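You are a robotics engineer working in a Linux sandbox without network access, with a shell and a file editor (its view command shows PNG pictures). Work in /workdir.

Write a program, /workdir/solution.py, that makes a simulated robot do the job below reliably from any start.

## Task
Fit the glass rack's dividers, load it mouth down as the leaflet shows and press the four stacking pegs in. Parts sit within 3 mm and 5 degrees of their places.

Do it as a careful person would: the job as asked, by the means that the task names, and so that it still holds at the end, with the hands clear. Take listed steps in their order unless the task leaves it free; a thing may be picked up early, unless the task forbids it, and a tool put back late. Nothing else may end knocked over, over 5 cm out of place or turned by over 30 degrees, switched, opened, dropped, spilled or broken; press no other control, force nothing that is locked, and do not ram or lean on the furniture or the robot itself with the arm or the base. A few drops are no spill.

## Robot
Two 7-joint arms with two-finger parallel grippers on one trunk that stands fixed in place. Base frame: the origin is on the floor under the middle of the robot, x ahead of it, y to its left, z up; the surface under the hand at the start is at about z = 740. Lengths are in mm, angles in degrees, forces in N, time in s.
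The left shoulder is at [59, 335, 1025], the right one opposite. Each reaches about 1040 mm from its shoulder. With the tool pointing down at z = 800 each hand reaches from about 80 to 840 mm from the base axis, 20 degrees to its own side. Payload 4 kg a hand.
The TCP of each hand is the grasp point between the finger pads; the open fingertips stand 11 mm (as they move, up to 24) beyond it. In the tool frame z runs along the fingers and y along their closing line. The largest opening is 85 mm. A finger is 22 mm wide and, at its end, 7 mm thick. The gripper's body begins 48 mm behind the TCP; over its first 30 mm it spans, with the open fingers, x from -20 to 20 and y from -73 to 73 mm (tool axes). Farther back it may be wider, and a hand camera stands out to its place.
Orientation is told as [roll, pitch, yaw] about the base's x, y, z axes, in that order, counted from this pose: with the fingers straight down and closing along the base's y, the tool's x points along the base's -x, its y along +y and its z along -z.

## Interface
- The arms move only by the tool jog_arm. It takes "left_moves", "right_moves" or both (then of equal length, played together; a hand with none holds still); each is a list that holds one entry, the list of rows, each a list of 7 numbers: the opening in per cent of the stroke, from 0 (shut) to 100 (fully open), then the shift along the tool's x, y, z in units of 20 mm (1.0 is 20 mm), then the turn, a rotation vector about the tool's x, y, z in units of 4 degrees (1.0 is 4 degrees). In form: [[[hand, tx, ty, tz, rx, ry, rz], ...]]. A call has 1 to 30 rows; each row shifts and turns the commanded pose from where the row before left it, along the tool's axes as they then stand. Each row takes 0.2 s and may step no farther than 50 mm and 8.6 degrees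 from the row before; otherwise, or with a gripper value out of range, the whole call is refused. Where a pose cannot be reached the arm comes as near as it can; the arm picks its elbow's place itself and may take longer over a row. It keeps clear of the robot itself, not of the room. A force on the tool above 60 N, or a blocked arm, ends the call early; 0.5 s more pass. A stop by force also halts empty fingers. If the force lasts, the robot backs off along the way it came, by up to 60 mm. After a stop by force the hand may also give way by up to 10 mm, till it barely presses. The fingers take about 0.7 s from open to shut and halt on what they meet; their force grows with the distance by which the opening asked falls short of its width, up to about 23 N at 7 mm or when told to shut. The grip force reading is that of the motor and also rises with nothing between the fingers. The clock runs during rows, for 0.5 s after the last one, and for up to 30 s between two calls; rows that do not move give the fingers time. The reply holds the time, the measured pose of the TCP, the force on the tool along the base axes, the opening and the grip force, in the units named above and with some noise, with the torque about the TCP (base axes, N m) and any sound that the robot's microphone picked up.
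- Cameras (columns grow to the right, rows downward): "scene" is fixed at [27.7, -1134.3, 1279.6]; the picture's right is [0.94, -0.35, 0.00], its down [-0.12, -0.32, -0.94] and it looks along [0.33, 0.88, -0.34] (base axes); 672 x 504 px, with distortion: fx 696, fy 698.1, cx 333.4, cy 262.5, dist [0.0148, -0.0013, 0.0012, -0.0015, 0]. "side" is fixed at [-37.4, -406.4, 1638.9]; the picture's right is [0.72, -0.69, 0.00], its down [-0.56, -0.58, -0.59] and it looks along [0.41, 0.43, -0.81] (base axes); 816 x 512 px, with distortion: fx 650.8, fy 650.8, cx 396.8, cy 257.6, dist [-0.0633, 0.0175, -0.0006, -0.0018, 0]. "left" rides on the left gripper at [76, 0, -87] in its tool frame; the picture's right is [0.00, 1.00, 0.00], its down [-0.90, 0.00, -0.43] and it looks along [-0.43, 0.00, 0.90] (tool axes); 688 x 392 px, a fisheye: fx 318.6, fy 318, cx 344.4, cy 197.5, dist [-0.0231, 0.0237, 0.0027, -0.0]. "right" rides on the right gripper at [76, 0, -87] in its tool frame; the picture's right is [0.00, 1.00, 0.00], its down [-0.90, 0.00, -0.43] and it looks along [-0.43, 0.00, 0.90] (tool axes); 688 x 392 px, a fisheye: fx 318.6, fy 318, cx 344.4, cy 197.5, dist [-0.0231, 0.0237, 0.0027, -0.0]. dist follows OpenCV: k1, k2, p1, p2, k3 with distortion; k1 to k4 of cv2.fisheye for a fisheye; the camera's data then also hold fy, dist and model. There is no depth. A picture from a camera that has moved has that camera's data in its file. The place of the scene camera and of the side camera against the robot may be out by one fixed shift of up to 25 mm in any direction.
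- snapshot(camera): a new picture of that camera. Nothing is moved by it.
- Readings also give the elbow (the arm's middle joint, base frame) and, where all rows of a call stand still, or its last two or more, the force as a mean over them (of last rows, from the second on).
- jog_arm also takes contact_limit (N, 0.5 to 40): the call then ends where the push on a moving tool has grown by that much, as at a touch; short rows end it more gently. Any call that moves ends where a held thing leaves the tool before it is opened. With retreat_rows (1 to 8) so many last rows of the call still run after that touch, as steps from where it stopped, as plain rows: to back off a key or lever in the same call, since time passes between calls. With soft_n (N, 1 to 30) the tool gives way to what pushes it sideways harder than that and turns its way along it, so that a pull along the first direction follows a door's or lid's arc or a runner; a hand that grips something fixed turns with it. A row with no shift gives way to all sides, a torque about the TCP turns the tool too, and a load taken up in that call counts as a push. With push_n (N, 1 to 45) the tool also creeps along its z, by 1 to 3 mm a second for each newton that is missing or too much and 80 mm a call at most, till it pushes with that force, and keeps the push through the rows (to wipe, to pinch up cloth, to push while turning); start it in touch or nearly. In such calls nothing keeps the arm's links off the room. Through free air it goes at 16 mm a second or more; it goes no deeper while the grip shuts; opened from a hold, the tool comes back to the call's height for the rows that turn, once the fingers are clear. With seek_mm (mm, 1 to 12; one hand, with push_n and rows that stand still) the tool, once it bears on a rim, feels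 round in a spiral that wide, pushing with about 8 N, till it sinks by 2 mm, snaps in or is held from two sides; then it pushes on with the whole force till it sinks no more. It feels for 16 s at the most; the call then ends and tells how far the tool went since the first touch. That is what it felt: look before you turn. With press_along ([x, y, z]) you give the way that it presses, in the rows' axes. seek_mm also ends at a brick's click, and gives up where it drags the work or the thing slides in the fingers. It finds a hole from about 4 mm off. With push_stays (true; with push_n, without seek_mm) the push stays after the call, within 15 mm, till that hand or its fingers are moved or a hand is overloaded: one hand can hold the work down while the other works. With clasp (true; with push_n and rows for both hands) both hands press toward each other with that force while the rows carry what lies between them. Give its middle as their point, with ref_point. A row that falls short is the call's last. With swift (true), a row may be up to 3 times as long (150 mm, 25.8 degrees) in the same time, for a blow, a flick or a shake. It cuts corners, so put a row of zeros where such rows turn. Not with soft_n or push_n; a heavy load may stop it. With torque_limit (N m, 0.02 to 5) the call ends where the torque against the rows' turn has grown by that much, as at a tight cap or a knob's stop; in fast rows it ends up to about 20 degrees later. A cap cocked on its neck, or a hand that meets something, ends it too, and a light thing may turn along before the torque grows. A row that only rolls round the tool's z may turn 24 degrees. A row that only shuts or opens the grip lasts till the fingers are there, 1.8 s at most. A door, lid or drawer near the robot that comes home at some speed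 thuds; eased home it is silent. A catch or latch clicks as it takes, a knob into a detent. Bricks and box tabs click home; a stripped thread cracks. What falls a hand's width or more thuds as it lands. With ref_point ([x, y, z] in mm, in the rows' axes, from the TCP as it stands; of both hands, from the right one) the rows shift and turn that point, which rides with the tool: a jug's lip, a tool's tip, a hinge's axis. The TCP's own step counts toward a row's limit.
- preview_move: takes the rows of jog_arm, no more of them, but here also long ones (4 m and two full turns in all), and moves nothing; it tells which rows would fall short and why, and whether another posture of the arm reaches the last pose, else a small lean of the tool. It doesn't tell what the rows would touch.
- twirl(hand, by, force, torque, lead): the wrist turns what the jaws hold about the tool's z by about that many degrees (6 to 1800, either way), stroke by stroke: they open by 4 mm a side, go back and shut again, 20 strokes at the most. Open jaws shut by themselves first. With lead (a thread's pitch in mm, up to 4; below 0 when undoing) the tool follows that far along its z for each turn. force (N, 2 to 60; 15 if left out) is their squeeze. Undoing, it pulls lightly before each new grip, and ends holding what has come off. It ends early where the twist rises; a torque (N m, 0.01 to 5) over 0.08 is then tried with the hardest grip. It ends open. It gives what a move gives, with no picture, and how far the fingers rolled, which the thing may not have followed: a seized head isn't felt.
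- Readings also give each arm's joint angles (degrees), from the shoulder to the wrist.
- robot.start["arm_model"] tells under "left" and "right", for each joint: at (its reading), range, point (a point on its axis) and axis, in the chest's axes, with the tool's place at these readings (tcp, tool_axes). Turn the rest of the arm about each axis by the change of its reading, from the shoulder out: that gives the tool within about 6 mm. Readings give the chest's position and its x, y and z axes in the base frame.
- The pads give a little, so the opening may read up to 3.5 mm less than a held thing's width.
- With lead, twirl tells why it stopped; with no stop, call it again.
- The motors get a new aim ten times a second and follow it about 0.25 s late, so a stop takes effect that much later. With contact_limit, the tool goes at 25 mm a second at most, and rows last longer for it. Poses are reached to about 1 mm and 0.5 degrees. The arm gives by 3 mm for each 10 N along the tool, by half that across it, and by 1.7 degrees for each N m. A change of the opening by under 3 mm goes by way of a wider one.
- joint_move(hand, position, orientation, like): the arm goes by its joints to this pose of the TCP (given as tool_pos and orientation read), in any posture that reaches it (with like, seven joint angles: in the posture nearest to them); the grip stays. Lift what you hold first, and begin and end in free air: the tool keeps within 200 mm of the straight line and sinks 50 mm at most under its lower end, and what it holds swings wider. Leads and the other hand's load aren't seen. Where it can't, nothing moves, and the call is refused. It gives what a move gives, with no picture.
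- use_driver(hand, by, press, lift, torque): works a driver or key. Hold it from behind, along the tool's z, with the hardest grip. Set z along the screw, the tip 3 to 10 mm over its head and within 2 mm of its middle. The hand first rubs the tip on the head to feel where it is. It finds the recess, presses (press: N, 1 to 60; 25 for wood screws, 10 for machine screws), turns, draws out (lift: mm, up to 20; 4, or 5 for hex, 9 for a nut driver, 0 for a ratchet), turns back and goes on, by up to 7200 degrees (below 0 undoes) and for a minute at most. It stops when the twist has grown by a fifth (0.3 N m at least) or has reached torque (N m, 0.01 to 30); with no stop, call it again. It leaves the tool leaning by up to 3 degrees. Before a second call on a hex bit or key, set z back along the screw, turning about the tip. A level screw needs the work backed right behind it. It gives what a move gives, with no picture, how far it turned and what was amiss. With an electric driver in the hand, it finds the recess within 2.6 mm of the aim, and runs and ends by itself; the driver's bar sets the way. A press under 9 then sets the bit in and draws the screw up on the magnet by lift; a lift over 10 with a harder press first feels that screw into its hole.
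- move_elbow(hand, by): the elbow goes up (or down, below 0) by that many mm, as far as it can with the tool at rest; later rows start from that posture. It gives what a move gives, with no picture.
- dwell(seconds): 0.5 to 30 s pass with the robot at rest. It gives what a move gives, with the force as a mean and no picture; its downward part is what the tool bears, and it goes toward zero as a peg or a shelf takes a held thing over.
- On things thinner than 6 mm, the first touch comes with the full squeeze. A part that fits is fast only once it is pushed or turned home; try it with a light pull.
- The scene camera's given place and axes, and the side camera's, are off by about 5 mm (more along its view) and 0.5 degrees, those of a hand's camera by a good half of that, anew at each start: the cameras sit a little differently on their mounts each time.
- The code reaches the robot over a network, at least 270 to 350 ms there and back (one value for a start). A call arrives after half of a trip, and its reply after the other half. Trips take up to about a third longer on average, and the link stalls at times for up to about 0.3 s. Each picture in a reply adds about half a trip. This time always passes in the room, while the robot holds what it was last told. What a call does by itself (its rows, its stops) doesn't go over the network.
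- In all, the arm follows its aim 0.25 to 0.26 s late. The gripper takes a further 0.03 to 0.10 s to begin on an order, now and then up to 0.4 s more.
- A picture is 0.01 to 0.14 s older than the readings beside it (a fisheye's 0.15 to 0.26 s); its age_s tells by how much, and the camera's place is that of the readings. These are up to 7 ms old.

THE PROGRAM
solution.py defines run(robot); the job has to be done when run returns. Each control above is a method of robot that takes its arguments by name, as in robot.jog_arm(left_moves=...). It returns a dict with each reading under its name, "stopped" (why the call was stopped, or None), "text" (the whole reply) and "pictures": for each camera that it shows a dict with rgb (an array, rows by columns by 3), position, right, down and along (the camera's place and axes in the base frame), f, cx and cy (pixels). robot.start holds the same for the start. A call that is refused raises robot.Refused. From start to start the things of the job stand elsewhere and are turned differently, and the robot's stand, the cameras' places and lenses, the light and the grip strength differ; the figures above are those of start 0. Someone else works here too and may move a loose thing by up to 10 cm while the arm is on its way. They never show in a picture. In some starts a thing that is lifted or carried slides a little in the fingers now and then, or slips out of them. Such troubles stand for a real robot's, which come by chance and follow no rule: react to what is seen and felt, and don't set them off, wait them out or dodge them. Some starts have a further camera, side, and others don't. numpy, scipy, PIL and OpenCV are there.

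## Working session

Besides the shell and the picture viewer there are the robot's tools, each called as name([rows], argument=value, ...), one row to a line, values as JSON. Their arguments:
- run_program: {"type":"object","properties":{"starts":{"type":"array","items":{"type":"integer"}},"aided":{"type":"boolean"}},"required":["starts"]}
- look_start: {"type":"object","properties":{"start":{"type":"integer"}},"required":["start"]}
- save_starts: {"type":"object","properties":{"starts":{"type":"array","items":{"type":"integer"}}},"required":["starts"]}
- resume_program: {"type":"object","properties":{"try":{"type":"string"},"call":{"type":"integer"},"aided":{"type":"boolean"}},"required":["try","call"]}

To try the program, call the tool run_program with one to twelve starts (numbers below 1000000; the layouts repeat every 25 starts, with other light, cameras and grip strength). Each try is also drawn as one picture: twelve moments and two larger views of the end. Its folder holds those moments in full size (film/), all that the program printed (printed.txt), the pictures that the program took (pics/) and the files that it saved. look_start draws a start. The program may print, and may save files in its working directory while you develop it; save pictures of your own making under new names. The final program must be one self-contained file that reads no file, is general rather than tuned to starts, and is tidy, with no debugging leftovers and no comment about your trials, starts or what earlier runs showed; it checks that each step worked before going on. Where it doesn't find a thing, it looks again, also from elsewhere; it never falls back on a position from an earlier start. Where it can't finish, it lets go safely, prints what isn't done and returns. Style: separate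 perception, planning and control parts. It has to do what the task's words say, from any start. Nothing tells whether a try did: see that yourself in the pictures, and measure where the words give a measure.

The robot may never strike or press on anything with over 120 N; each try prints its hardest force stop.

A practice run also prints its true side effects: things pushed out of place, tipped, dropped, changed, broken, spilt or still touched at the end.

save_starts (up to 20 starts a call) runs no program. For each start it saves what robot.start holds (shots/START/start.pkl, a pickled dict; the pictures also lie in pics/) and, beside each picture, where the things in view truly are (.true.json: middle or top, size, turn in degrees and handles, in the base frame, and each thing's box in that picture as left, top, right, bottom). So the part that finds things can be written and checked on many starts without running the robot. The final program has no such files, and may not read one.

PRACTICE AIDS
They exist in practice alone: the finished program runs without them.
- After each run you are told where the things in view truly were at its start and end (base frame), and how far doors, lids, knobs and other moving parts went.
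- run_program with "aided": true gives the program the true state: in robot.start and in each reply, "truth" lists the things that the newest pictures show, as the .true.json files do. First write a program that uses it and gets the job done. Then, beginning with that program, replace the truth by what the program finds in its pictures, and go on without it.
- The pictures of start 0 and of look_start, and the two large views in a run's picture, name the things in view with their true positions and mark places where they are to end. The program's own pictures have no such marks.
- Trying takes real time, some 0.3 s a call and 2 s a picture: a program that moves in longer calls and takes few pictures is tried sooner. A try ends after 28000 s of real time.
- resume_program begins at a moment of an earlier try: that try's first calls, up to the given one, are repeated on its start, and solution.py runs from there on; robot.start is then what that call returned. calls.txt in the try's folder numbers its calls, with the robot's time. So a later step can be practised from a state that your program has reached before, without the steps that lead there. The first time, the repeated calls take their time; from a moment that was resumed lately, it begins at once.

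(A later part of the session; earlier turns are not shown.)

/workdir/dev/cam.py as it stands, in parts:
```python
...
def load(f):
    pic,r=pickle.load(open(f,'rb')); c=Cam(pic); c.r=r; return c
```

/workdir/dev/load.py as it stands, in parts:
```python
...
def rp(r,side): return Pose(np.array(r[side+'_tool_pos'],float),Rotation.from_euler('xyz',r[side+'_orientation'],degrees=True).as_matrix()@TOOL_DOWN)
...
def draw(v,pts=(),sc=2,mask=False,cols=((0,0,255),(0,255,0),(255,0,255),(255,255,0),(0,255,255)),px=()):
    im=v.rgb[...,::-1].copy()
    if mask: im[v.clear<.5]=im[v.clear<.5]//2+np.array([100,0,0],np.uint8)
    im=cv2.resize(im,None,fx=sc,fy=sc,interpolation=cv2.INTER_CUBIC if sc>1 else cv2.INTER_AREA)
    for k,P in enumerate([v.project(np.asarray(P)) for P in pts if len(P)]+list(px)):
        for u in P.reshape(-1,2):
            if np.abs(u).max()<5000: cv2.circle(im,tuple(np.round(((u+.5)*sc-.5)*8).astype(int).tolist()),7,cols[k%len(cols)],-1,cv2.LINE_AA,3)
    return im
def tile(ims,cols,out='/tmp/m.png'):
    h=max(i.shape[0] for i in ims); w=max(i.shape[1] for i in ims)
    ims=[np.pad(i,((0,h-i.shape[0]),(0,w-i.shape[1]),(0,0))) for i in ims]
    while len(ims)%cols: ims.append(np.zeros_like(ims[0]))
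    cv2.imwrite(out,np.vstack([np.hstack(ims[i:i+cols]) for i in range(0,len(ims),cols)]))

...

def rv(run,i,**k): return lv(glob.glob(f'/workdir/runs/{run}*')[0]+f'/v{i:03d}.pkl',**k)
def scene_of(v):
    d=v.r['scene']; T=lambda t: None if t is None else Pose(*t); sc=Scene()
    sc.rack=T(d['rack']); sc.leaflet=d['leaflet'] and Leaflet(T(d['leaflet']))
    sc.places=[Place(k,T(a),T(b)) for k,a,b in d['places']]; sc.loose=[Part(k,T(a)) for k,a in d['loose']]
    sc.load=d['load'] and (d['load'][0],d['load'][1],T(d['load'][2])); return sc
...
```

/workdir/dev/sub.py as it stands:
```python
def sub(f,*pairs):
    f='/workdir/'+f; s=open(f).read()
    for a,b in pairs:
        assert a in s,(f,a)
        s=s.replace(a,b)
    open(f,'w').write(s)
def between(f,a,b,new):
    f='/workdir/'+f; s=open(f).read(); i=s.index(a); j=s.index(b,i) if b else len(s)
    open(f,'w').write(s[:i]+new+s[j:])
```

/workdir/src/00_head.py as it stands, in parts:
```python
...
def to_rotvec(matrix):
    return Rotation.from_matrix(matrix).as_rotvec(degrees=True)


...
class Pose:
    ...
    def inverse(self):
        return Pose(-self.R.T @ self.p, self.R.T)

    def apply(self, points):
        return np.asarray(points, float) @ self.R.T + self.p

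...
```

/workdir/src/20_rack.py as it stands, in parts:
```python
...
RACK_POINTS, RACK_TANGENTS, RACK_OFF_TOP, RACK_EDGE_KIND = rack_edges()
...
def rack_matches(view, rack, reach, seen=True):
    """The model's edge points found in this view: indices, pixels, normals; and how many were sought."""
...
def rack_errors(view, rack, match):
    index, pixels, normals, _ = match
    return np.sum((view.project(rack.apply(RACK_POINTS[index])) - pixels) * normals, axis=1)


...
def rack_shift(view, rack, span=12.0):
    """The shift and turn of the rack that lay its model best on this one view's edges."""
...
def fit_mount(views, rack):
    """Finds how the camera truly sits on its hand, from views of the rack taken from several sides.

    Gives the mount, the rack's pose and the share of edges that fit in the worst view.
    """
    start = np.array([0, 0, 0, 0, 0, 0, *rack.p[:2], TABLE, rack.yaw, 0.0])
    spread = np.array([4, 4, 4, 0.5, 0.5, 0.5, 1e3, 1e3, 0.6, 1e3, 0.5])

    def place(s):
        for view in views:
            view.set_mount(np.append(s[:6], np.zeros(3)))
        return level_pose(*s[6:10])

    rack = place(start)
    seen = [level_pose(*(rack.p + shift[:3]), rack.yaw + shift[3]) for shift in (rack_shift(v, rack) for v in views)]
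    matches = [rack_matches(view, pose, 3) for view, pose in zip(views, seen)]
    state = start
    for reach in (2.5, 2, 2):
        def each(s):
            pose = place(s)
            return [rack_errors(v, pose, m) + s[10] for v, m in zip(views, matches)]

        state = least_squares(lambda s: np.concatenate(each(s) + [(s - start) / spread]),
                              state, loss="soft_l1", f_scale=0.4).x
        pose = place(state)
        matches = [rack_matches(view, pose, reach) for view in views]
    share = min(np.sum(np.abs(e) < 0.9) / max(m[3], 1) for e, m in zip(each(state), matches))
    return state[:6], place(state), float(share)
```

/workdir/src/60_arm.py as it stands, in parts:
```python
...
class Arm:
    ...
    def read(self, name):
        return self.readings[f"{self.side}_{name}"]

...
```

```bash
cd /workdir; for s in 9 26; do grep MEASURE runs/010_start$s/log.txt | tail -17 | cut -c9-100; echo; done; python3 - <<'E'
import pickle
for s in range(12):
    d=pickle.load(open(f'shots/{s}/start.pkl','rb')); print(s,[round(x) for x in d['left_joint angles']],[round(x) for x in d['right_joint angles']],[round(x) for x in d['left_tool_pos']],[round(x) for x in d['right_tool_pos']])
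E
```

```text
blue [-33.   0.] err [ 1.2 -1.8  0.4] fit 0.59 d [ 1.1  0.5 -1.8] (0.1s)
yellow [ 0. 33.] err [1.1 0.5 0.5] fit 0.93 d [1.1 0.1 0.5] (0.2s)
yellow [  0. -33.] err [0.9 0.8 0.3] fit 0.72 d [0.8 0.3 0.8] (0.1s)
clear [66. 66.] err [1.9 1.4 0.3] fit 0.66 d [ 0.  -1.9  1.4] (0.1s)
clear [66.  0.] err [1.8 0.6 0.4] fit 0.67 d [1.8 0.5 0.6] (0.1s)
clear [ 66. -66.] err [0.6 1.2 0.7] fit 0.66 d [ 0.6 -0.1  1.2] (0.1s)
green [ 0. 66.] err [ 1.5 -0.2  0.1] fit 0.74 d [ 0.1  1.5 -0.2] (0.1s)
green [0. 0.] err [ 0.8 -0.1  0.3] fit 0.71 d [ 0.8 -0.3 -0.1] (0.1s)
green [  0. -66.] err [ 1.6 -0.4  0.1] fit 0.81 d [ 1.6  0.  -0.4] (0.1s)
brass [-66.  66.] err [0.7 0.  0.3] fit 0.84 d [-0.6  0.3  0. ] (0.1s)
brass [-66.   0.] err [1.1 1.8 0.2] fit 0.68 d [0.2 1.1 1.8] (0.1s)
brass [-66. -66.] err [1.4 1.1 0.1] fit 0.87 d [-1.2 -0.7  1.1] (0.0s)
peg [108. 108.] err [0.8 0.5 0.4] fit 0.97 d [0.7 0.4 0.5] (0.1s)
peg [ 108. -108.] err [1.1 0.2 0.7] fit 1.00 d [ 1.1 -0.2  0.2] (0.1s)
peg [-108.  108.] err [0.3 1.8 1.1] fit 0.91 d [0.3 0.  1.8] (0.1s)
peg [-108. -108.] err [0.3 1.2 0.9] fit 0.66 d [-0.1  0.2  1.2] (0.0s)
peg [-108.  108.] err [0.6 1.2 0.4] fit 0.85 d [ 0.5 -0.3  1.2] (0.3s)

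yellow [  0. -33.] err [1.  0.6 0.1] fit 0.91 d [ 0.8 -0.5  0.6] (0.2s)
yellow [ 0. 33.] err [0.2 0.6 0.1] fit 0.79 d [ 0.2 -0.1  0.6] (0.2s)
clear [66.  0.] err [0.8 0.3 0.1] fit 0.64 d [ 0.5 -0.6  0.3] (0.1s)
clear [ 66. -66.] err [0.8 0.9 0.3] fit 0.69 d [0.8 0.4 0.9] (0.1s)
clear [66. 66.] err [0.4 0.7 0.1] fit 0.65 d [0.  0.4 0.7] (0.1s)
green [ 0. 66.] err [1.6 0.  0.5] fit 0.81 d [-1.6  0.2  0. ] (0.2s)
green [0. 0.] err [1.5 0.2 0.2] fit 0.76 d [-0.3 -1.5  0.2] (0.2s)
green [  0. -66.] err [ 2.5 -0.3  0.1] fit 0.81 d [ 2.5 -0.2 -0.3] (0.2s)
green [  0. -66.] err [2.2 0.5 0.1] fit 0.86 d [2.2 0.  0.5] (0.2s)
brass [-66.  66.] err [0.6 1.  0.4] fit 0.76 d [ 0.6 -0.2  1. ] (0.2s)
brass [-66.   0.] err [0.7 0.4 0.6] fit 0.72 d [ 0.4 -0.6  0.4] (0.2s)
brass [-66. -66.] err [2.5 0.4 0.5] fit 0.83 d [1.5 2.1 0.4] (0.2s)
brass [-66. -66.] err [2.8 0.2 0.3] fit 0.73 d [1.8 2.2 0.2] (0.3s)
brass [-66. -66.] err [1.5 0.6 0. ] fit 0.92 d [ 1.4 -0.6  0.6] (0.2s)
peg [-108.  108.] err [0.7 0.6 0.4] fit 0.89 d [ 0.5 -0.5  0.6] (0.2s)
peg [-108. -108.] err [0.9 1.2 0.4] fit 0.84 d [0.9 0.2 1.2] (0.2s)
peg [ 108. -108.] err [0.5 0.4 0.2] fit 0.88 d [ 0.4 -0.4  0.4] (0.2s)

0 [-10, 32, -49, 80, 24, 79, 141] [-31, 33, -69, 87, 31, 81, 140] [514, 178, 1015] [483, -250, 1026]
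1 [-5, 26, -35, 77, 15, 82, 151] [-35, 20, -74, 88, 19, 87, 141] [508, 194, 1053] [408, -213, 1097]
2 [-9, 27, -39, 82, 17, 76, 149] [-27, 37, -54, 80, 30, 78, 152] [504, 204, 1021] [548, -304, 994]
3 [-42, 29, -72, 92, 28, 80, 147] [-3, 20, -40, 84, 13, 81, 142] [457, 294, 1032] [436, -145, 1068]
4 [24, 20, -26, 89, 9, 73, 129] [-53, 36, -92, 91, 36, 90, 140] [374, 39, 1019] [436, -325, 1064]
5 [-8, 27, -39, 80, 17, 78, 149] [-25, 32, -61, 88, 29, 77, 141] [506, 197, 1030] [491, -233, 1005]
6 [132, -45, 76, 88, 44, 101, 129] [-10, 17, -46, 82, 12, 86, 145] [454, 299, 1084] [427, -172, 1098]
7 [9, 33, -30, 70, 16, 81, 143] [-38, 34, -80, 86, 34, 88, 139] [532, 111, 1022] [470, -273, 1056]
8 [134, -48, 81, 96, 47, 93, 126] [7, 32, -30, 72, 16, 80, 144] [461, 288, 1021] [529, -124, 1019]
9 [-13, 23, -38, 84, 15, 77, 154] [11, 24, -30, 81, 12, 78, 138] [490, 234, 1037] [451, -91, 1036]
10 [2, 24, -41, 83, 16, 78, 136] [34, 30, 59, 84, -26, 81, -154] [447, 109, 1039] [523, -352, 1026]
11 [4, 17, -30, 81, 8, 84, 146] [0, 22, -41, 82, 14, 82, 139] [435, 149, 1087] [442, -128, 1065]
```

```bash
cd /workdir; cat > dev/drift.py <<'E'
import re,sys,glob,numpy as np
np.set_printoptions(suppress=True,precision=1,linewidth=200)
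for f in sorted(glob.glob(f'/workdir/runs/{sys.argv[1]}_start*/log.txt')):
    M={}; rack=[]; cur=None
    for l in open(f):
        m=re.match(r'MEASURE (\w+) \[(.*?)\] err.* fit ([\d.]+) d \[(.*?)\]',l)
        if m and m[1] in('clear','green','brass'): M.setdefault((m[1],tuple(map(float,m[2].split()))),[]).append(np.array(m[4].split(),float)[:2])
        m=re.match(r'  rack \[(.*?)\] ([-\d.]+)',l)
        if m: cur=np.r_[np.array(m[1].split(),float),float(m[2])]
        if l.startswith('PLAN') and ' peg ' in l and not rack: rack=[cur]
    if len(M)<9 or not rack: continue
    print(f.split('/')[-2],'rack moved',cur-rack[0],' '.join('%s%.1f>%.1f'%(k[0][0],np.hypot(*v[0]),np.hypot(*v[-1])) for k,v in M.items()))
E
python3 dev/drift.py 010; grep -n -B12 -A3 'MEASURE brass \[-66. -66.\]' runs/010_start26/log.txt | head -24 | cut -c1-190
```

```text
010_start0 rack moved [-0.4  0.1 -0. ] c0.6>0.6 c0.3>0.8 c0.9>0.9 g0.7>0.8 g0.4>0.6 g0.4>0.2 b0.7>0.7 b0.9>0.8 b0.3>0.4
010_start11 rack moved [-0.2  0.2 -0.1] c1.5>1.5 c0.9>0.9 c0.9>0.9 g0.2>0.2 g0.9>0.9 g1.0>1.0 b1.1>1.1 b1.7>1.7 b0.8>0.8
010_start2 rack moved [0. 0. 0.] c0.6>0.6 c1.0>1.0 c1.1>1.1 g1.0>1.0 g1.5>1.5 g1.3>1.3 b1.9>1.9 b1.3>1.3 b1.8>1.8
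010_start26 rack moved [-0.2  0.1  0.1] c0.8>0.8 c0.9>0.9 c0.4>0.4 g1.6>1.6 g1.5>1.5 g2.5>2.2 b0.6>0.6 b0.7>0.7 b2.6>1.5
010_start3 rack moved [-0.6  0.2 -0. ] c0.6>0.3 c0.1>0.5 c0.5>0.7 g0.7>0.4 g1.0>1.3 g1.6>1.8 b1.4>1.1 b1.2>1.0 b1.2>1.4
010_start4 rack moved [1.  0.4 0.3] c0.3>0.5 c1.2>1.2 c0.6>1.1 g0.1>0.3 g1.3>1.3 g1.0>1.1 b1.2>1.3 b1.3>1.8 b0.4>0.9
010_start5 rack moved [-0.2  0.1  0. ] c1.4>1.4 c0.1>0.1 c0.9>0.9 g0.7>0.7 g0.5>0.5 g0.4>0.4 b0.5>0.5 b0.4>0.4 b0.4>0.4
010_start7 rack moved [-0.1  0.6 -0.2] c0.5>0.5 c0.6>0.7 c1.2>0.6 g0.3>0.5 g0.3>0.1 g0.6>0.9 b1.2>1.3 b0.7>0.9 b0.7>0.6
010_start9 rack moved [0.4 0.3 0.2] c1.3>1.9 c0.5>0.6 c1.7>1.9 g0.9>1.5 g1.1>0.9 g1.4>1.6 b0.7>0.7 b1.2>1.1 b1.3>1.4
431-  rack [560.2  -0.1] 0.07 share 0.99 (0.0s)
432-  INHAND brass [ 0.7 -0.  78.2] ax[   0    0 -100] yaw-179.9 fit 0.76 (0.2s)
433-  slid 0.4 (0.3s)
434-     #365 r t598.0 n2 [494.9 -66.6 884.9] e [ 0.3 -0.4 -0.3] [ 0. -0.  0.] F [ 0.3  0.5 -0.5] w 45.4   
435-     #366 r t601.3 n12 [495.2 -66.8 831.7] e [ 0.8 -0.9 -1.6] [ 0. -0.  0.] F [-0.3 -0.2 -1.4] w 45.4 {'contact_limit': 4.0}  
436-     #367 r t602.6 n2 [494.9 -66.2 833.8] e [ 0.7 -0.6 -0.4] [ 0. -1.  0.] F [ 0.9 -1.4 -1.1] w 45.4   
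437-     #368 r t604.2 n4 [495.7 -64.7 825.4] e [1.5 1.1 5. ] [ 0. -1.  0.] F [-0.6  0.9  1.1] w 45.4 {'contact_limit': 3.0} stopped in row 4 (right hand): the force on the tool changed by a
438-     #369 r t605.9 n2 [495.7 -64.7 825.4] e [0. 0. 0.] [ 0. -1.  0.] F [0.2 0.9 0.1] w 53.9   
439-     #370 r t608.2 n7 [496.4 -63.5 915.3] e [ 0.7  1.2 -0.1] [ 0. -1.  0.] F [-0.1 -0.8  0.9] w 53.9   
440-     look v102 right [496.4 -63.5 915.3] call 371
441-     look v103 left [504.2 145.5 970.8] call 372
442-  rack [560.1  -0.2] 0.05 share 0.98 (0.0s)
443:MEASURE brass [-66. -66.] err [2.5 0.4 0.5] fit 0.83 d [1.5 2.1 0.4] (0.2s)
444-     #374 l t611.2 n3 [503.7 144.4 897.9] e [ 0.1  0.  -0.8] [-42.   0.   0.] F [ 0.6  0.3 -0.3] w 85.1   
445-     look v104 left [503.7 144.4 897.9] call 375
446-     #377 r t614.7 n8 [ 502.2 -278.8  898.5] e [-1.4 -1.8 -0.1] [42.  0.  0.] F [-0.2  0.4  0.5] w 85.5   
447-     look v105 right [ 502.2 -278.8  898.5] call 378
448-     #379 l t619.2 n16 [ 419.7  449.  1042.2] e [-0.3 -0.9  2.2] [ 0.  0. -0.] F [-0.6 -0.5  0.3] w 85.1   
449-     #381 r t622.5 n11 [517.4 -68.4 912.6] e [ 0.5 -2.1  2.2] [-0.  0. -0.] F [ 1.1 -0.3 -1. ] w 85.5   
450-     look v106 right [517.4 -68.4 912.6] call 382
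451-  rack [560.3   0. ] 0.07 share 0.90 (0.0s)
452:MEASURE brass [-66. -66.] err [2.8 0.2 0.3] fit 0.73 d [1.8 2.2 0.2] (0.3s)
453-     #384 l t628.4 n12 [504.2 144.8 969.2] e [ 0.4  0.2 -1.5] [-42.   0.   0.] F [ 0.2 -0.1 -0.2] w 85.1   
454-PLAN right brass at [496.1 -63.9 784.2] tilt 0 cost 21.7 open 66 tool [496.2 -64.1 824.2] [  0.3   0.1 -44.9] end [494.4 -66.1 824. ] [  0.   -0.  -59.9] (1.6s)
```

```bash
cd /workdir; cat > /tmp/c.py <<'E'
exec(open('/workdir/dev/load.py').read())
V=[rv('010_start2',i) for i in range(11,17)]; S=scene_of(V[0]); print(S.rack.p,S.rack.yaw)
for v in V: print(rack_shift(v,S.rack))
m,r,sh=fit_mount(V,S.rack); print(m,r.p,r.yaw,sh)
for v in V:
    M=rack_matches(v,r,2); e=rack_errors(v,r,M); print(len(e),M[3],np.sum(np.abs(e)<.9)/M[3],np.median(e))
E
python3 /tmp/c.py; grep CAL runs/010_start2/log.txt
```

```text
[560.1    0.01 740.  ] 0.018016010475604326
[-1.5  0.  -1.5  0. ]
[-2.25  0.   -1.5   0.  ]
[-1.5  0.  -3.   0. ]
[ 0.75  2.25 -1.5   0.  ]
[ 3.    0.75 -1.5   0.  ]
[ 1.5   0.75 -1.5   0.  ]
[ 0.46  2.33  0.52  0.09 -0.03 -0.11] [560.28  -0.07 738.45] 0.04931412468907133 0.8473282442748091
313 335 0.8537313432835821 -0.14199923232731274
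307 334 0.8892215568862275 -0.060049056012002035
409 416 0.9519230769230769 -0.21782119675188838
310 328 0.8841463414634146 -0.0427712887291159
312 327 0.9021406727828746 -0.06606568713375732
362 393 0.8575063613231552 -0.1644407831165274
CAL left 6 [0.04, 0.85, -3.23, -0.29, 0.12, -0.06, 0.0, 0.0, 0.29] rack [515.7  23.8 740. ] ax[  0   0 100] yaw0.4 (1.9s)
CAL left 6 [-0.22, 0.78, -3.03, -0.28, 0.14, -0.03, 0.0, 0.0, 0.45] rack [515.8  23.7 740. ] ax[  0   0 100] yaw0.4 (1.9s)
CAL right 6 [-2.23, -3.7, -4.44, 0.19, 0.08, -0.27, 0.21, 0.18, 1.37] rack [515.8  23.7 740. ] ax[  0   0 100] yaw0.6 (1.9s)
```

```bash
cd /workdir; sed -i "s#glob.glob(f'/workdir/runs/{run}\*')\[0\]+f'/v#f'/workdir/runs/{run}/v#" dev/load.py; python3 /tmp/c.py
```

```text
[515.71  23.76 740.  ] 0.4433424445504377
[ 6.    2.25 -3.    0.  ]
[ 6.    2.25 -3.    0.  ]
[ 6.75  2.25 -1.5   0.  ]
[ 2.25 -5.25 -6.    0.  ]
[-6. -3. -6.  0.]
[-5.25 -2.25 -4.5   0.  ]
[-2.55 -4.35 -4.22  0.1   0.1  -0.2 ] [515.61  23.4  738.3 ] 0.5021527277859764 0.5683229813664596
308 320 0.940625 -0.1546575596950957
327 342 0.9385964912280702 -0.09249953215880698
408 416 0.9423076923076923 -0.18190680816209864
321 322 0.860248447204969 -0.11189333083950492
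304 322 0.5745341614906833 -0.03184965020674184
396 402 0.9353233830845771 -0.00011725343541513748
```

```bash
cd /workdir; python3 - <<'E'
exec(open('dev/sub.py').read())
sub('src/20_rack.py',("    for reach in (2.5, 2, 2):\n        def each","    for reach in (4, 3, 2.5, 2, 2):\n        def each"))
E
python3 /tmp/c.py | tail -7; cat > /tmp/c2.py <<'E'
exec(open('/workdir/dev/load.py').read())
v=rv('010_start2',15); V=[rv('010_start2',i) for i in range(11,17)]; S=scene_of(V[0]); m,r,sh=fit_mount(V,S.rack); v=V[4]
M=rack_matches(v,r,2); e=rack_errors(v,r,M)
im=draw(v,[r.apply(RACK_POINTS[M[0]][np.abs(e)<.9]),r.apply(RACK_POINTS[M[0]][np.abs(e)>=.9])],sc=2,cols=((0,255,0),(0,0,255))); tile([im],1)
E
python3 /tmp/c2.py
```

```text
[-2.55 -4.35 -4.22  0.1   0.1  -0.2 ] [515.61  23.4  738.3 ] 0.5015081558936286 0.5652173913043478
308 320 0.940625 -0.15465755969512301
327 342 0.9385964912280702 -0.09249953215880731
408 416 0.9423076923076923 -0.18190680816209254
321 322 0.860248447204969 -0.11189333083950288
304 322 0.5714285714285714 -0.03623893885805422
396 402 0.9353233830845771 -0.00011725343541161247
```

View /tmp/m.png

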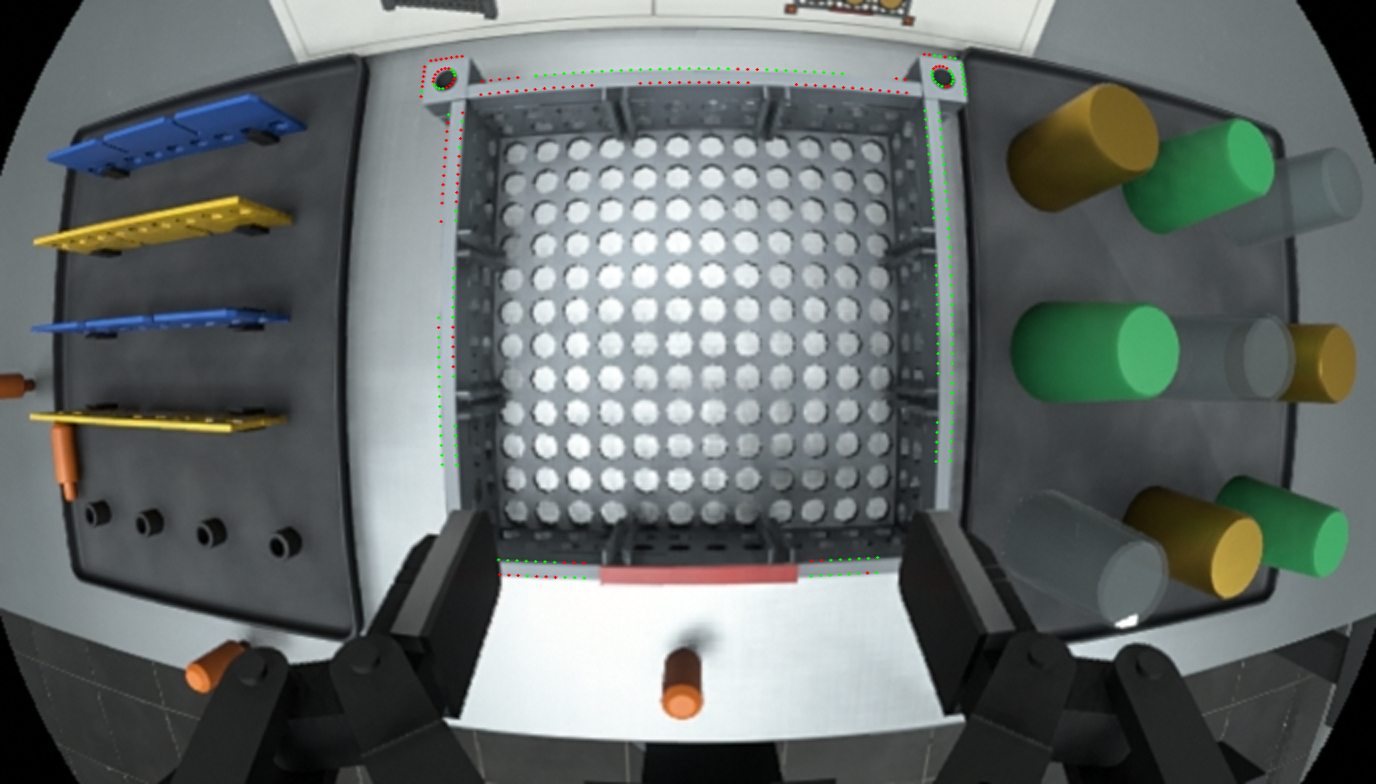

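```bash
cd /workdir; cat > /tmp/c3.py <<'E'
exec(open('/workdir/dev/load.py').read())
for s in (2,3):
  out=[]
  for i in range(1,130):
    f=f'runs/010_start{s}/v{i:03d}.pkl'
    if not os.path.exists(f): break
    pic,r=pickle.load(open(f,'rb')); T=rp(r,r['side'])
    C=Pose(np.array(pic['position']),np.array([pic[k] for k in('right','down','along')]).T); u,_,vt=np.linalg.svd(C.R); C.R=u@vt
    X=T.inverse()@C; out.append((i,r['side'],X.p,X.R,pic.get('age_s')))
  for side in SIDES:
    O=[o for o in out if o[1]==side]; p0=np.median([o[2] for o in O],0); R0=Rotation.from_matrix([o[3] for o in O]).mean().as_matrix()
    d=np.array([[np.linalg.norm(o[2]-p0),np.linalg.norm(to_rotvec(R0.T@o[3]))] for o in O]); print(s,side,p0,np.percentile(d,(50,90,100),axis=0).T)
    if s==2 and side=='right':
        for o in O[:14]: print(o[0],o[2]-p0,to_rotvec(R0.T@o[3]),o[4])
E
python3 /tmp/c3.py
```

```text
2 left [ 76.29  -0.26 -87.05] [[0.51 0.71 0.84]
 [0.09 0.14 0.16]]
2 right [ 75.9   -0.32 -85.93] [[0.43 0.79 1.72]
 [0.07 0.11 0.19]]
1 [-0.2  -0.28  0.33] [ 0.06  0.02 -0.02] 0.2
11 [ 0.2  -0.08 -0.17] [ 0.07  0.02 -0.06] 0.194
12 [ 0.   -0.28 -0.17] [ 0.06 -0.01 -0.04] 0.223
13 [ 0.42 -0.12  0.18] [ 0.09 -0.02 -0.02] 0.216
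14 [-0.22  0.39 -0.23] [-0.08  0.04 -0.01] 0.216
15 [-0.72  1.56  0.14] [-0.11  0.13  0.07] 0.216
16 [0.61 0.78 0.13] [-0.09  0.16  0.03] 0.22
17 [ 0.35  0.01 -0.13] [ 0.07 -0.04 -0.  ] 0.216
27 [ 0.3  -0.04 -0.2 ] [-0.    0.05  0.06] 0.197
28 [ 0.35 -0.56  0.07] [0.11 0.05 0.  ] 0.193
29 [0.54 0.07 0.22] [ 0.06  0.01 -0.  ] 0.196
30 [-0.19  0.44 -0.32] [-0.1   0.06 -0.02] 0.216
31 [ 0.18  0.92 -0.06] [-0.02  0.07 -0.04] 0.213
32 [0.59 0.93 0.22] [-0.04  0.13  0.09] 0.217
3 left [ 76.5   -0.03 -87.13] [[0.39 0.57 0.91]
 [0.09 0.16 0.19]]
3 right [ 76.77  -0.24 -85.97] [[0.4  0.66 1.16]
 [0.08 0.13 0.27]]
```

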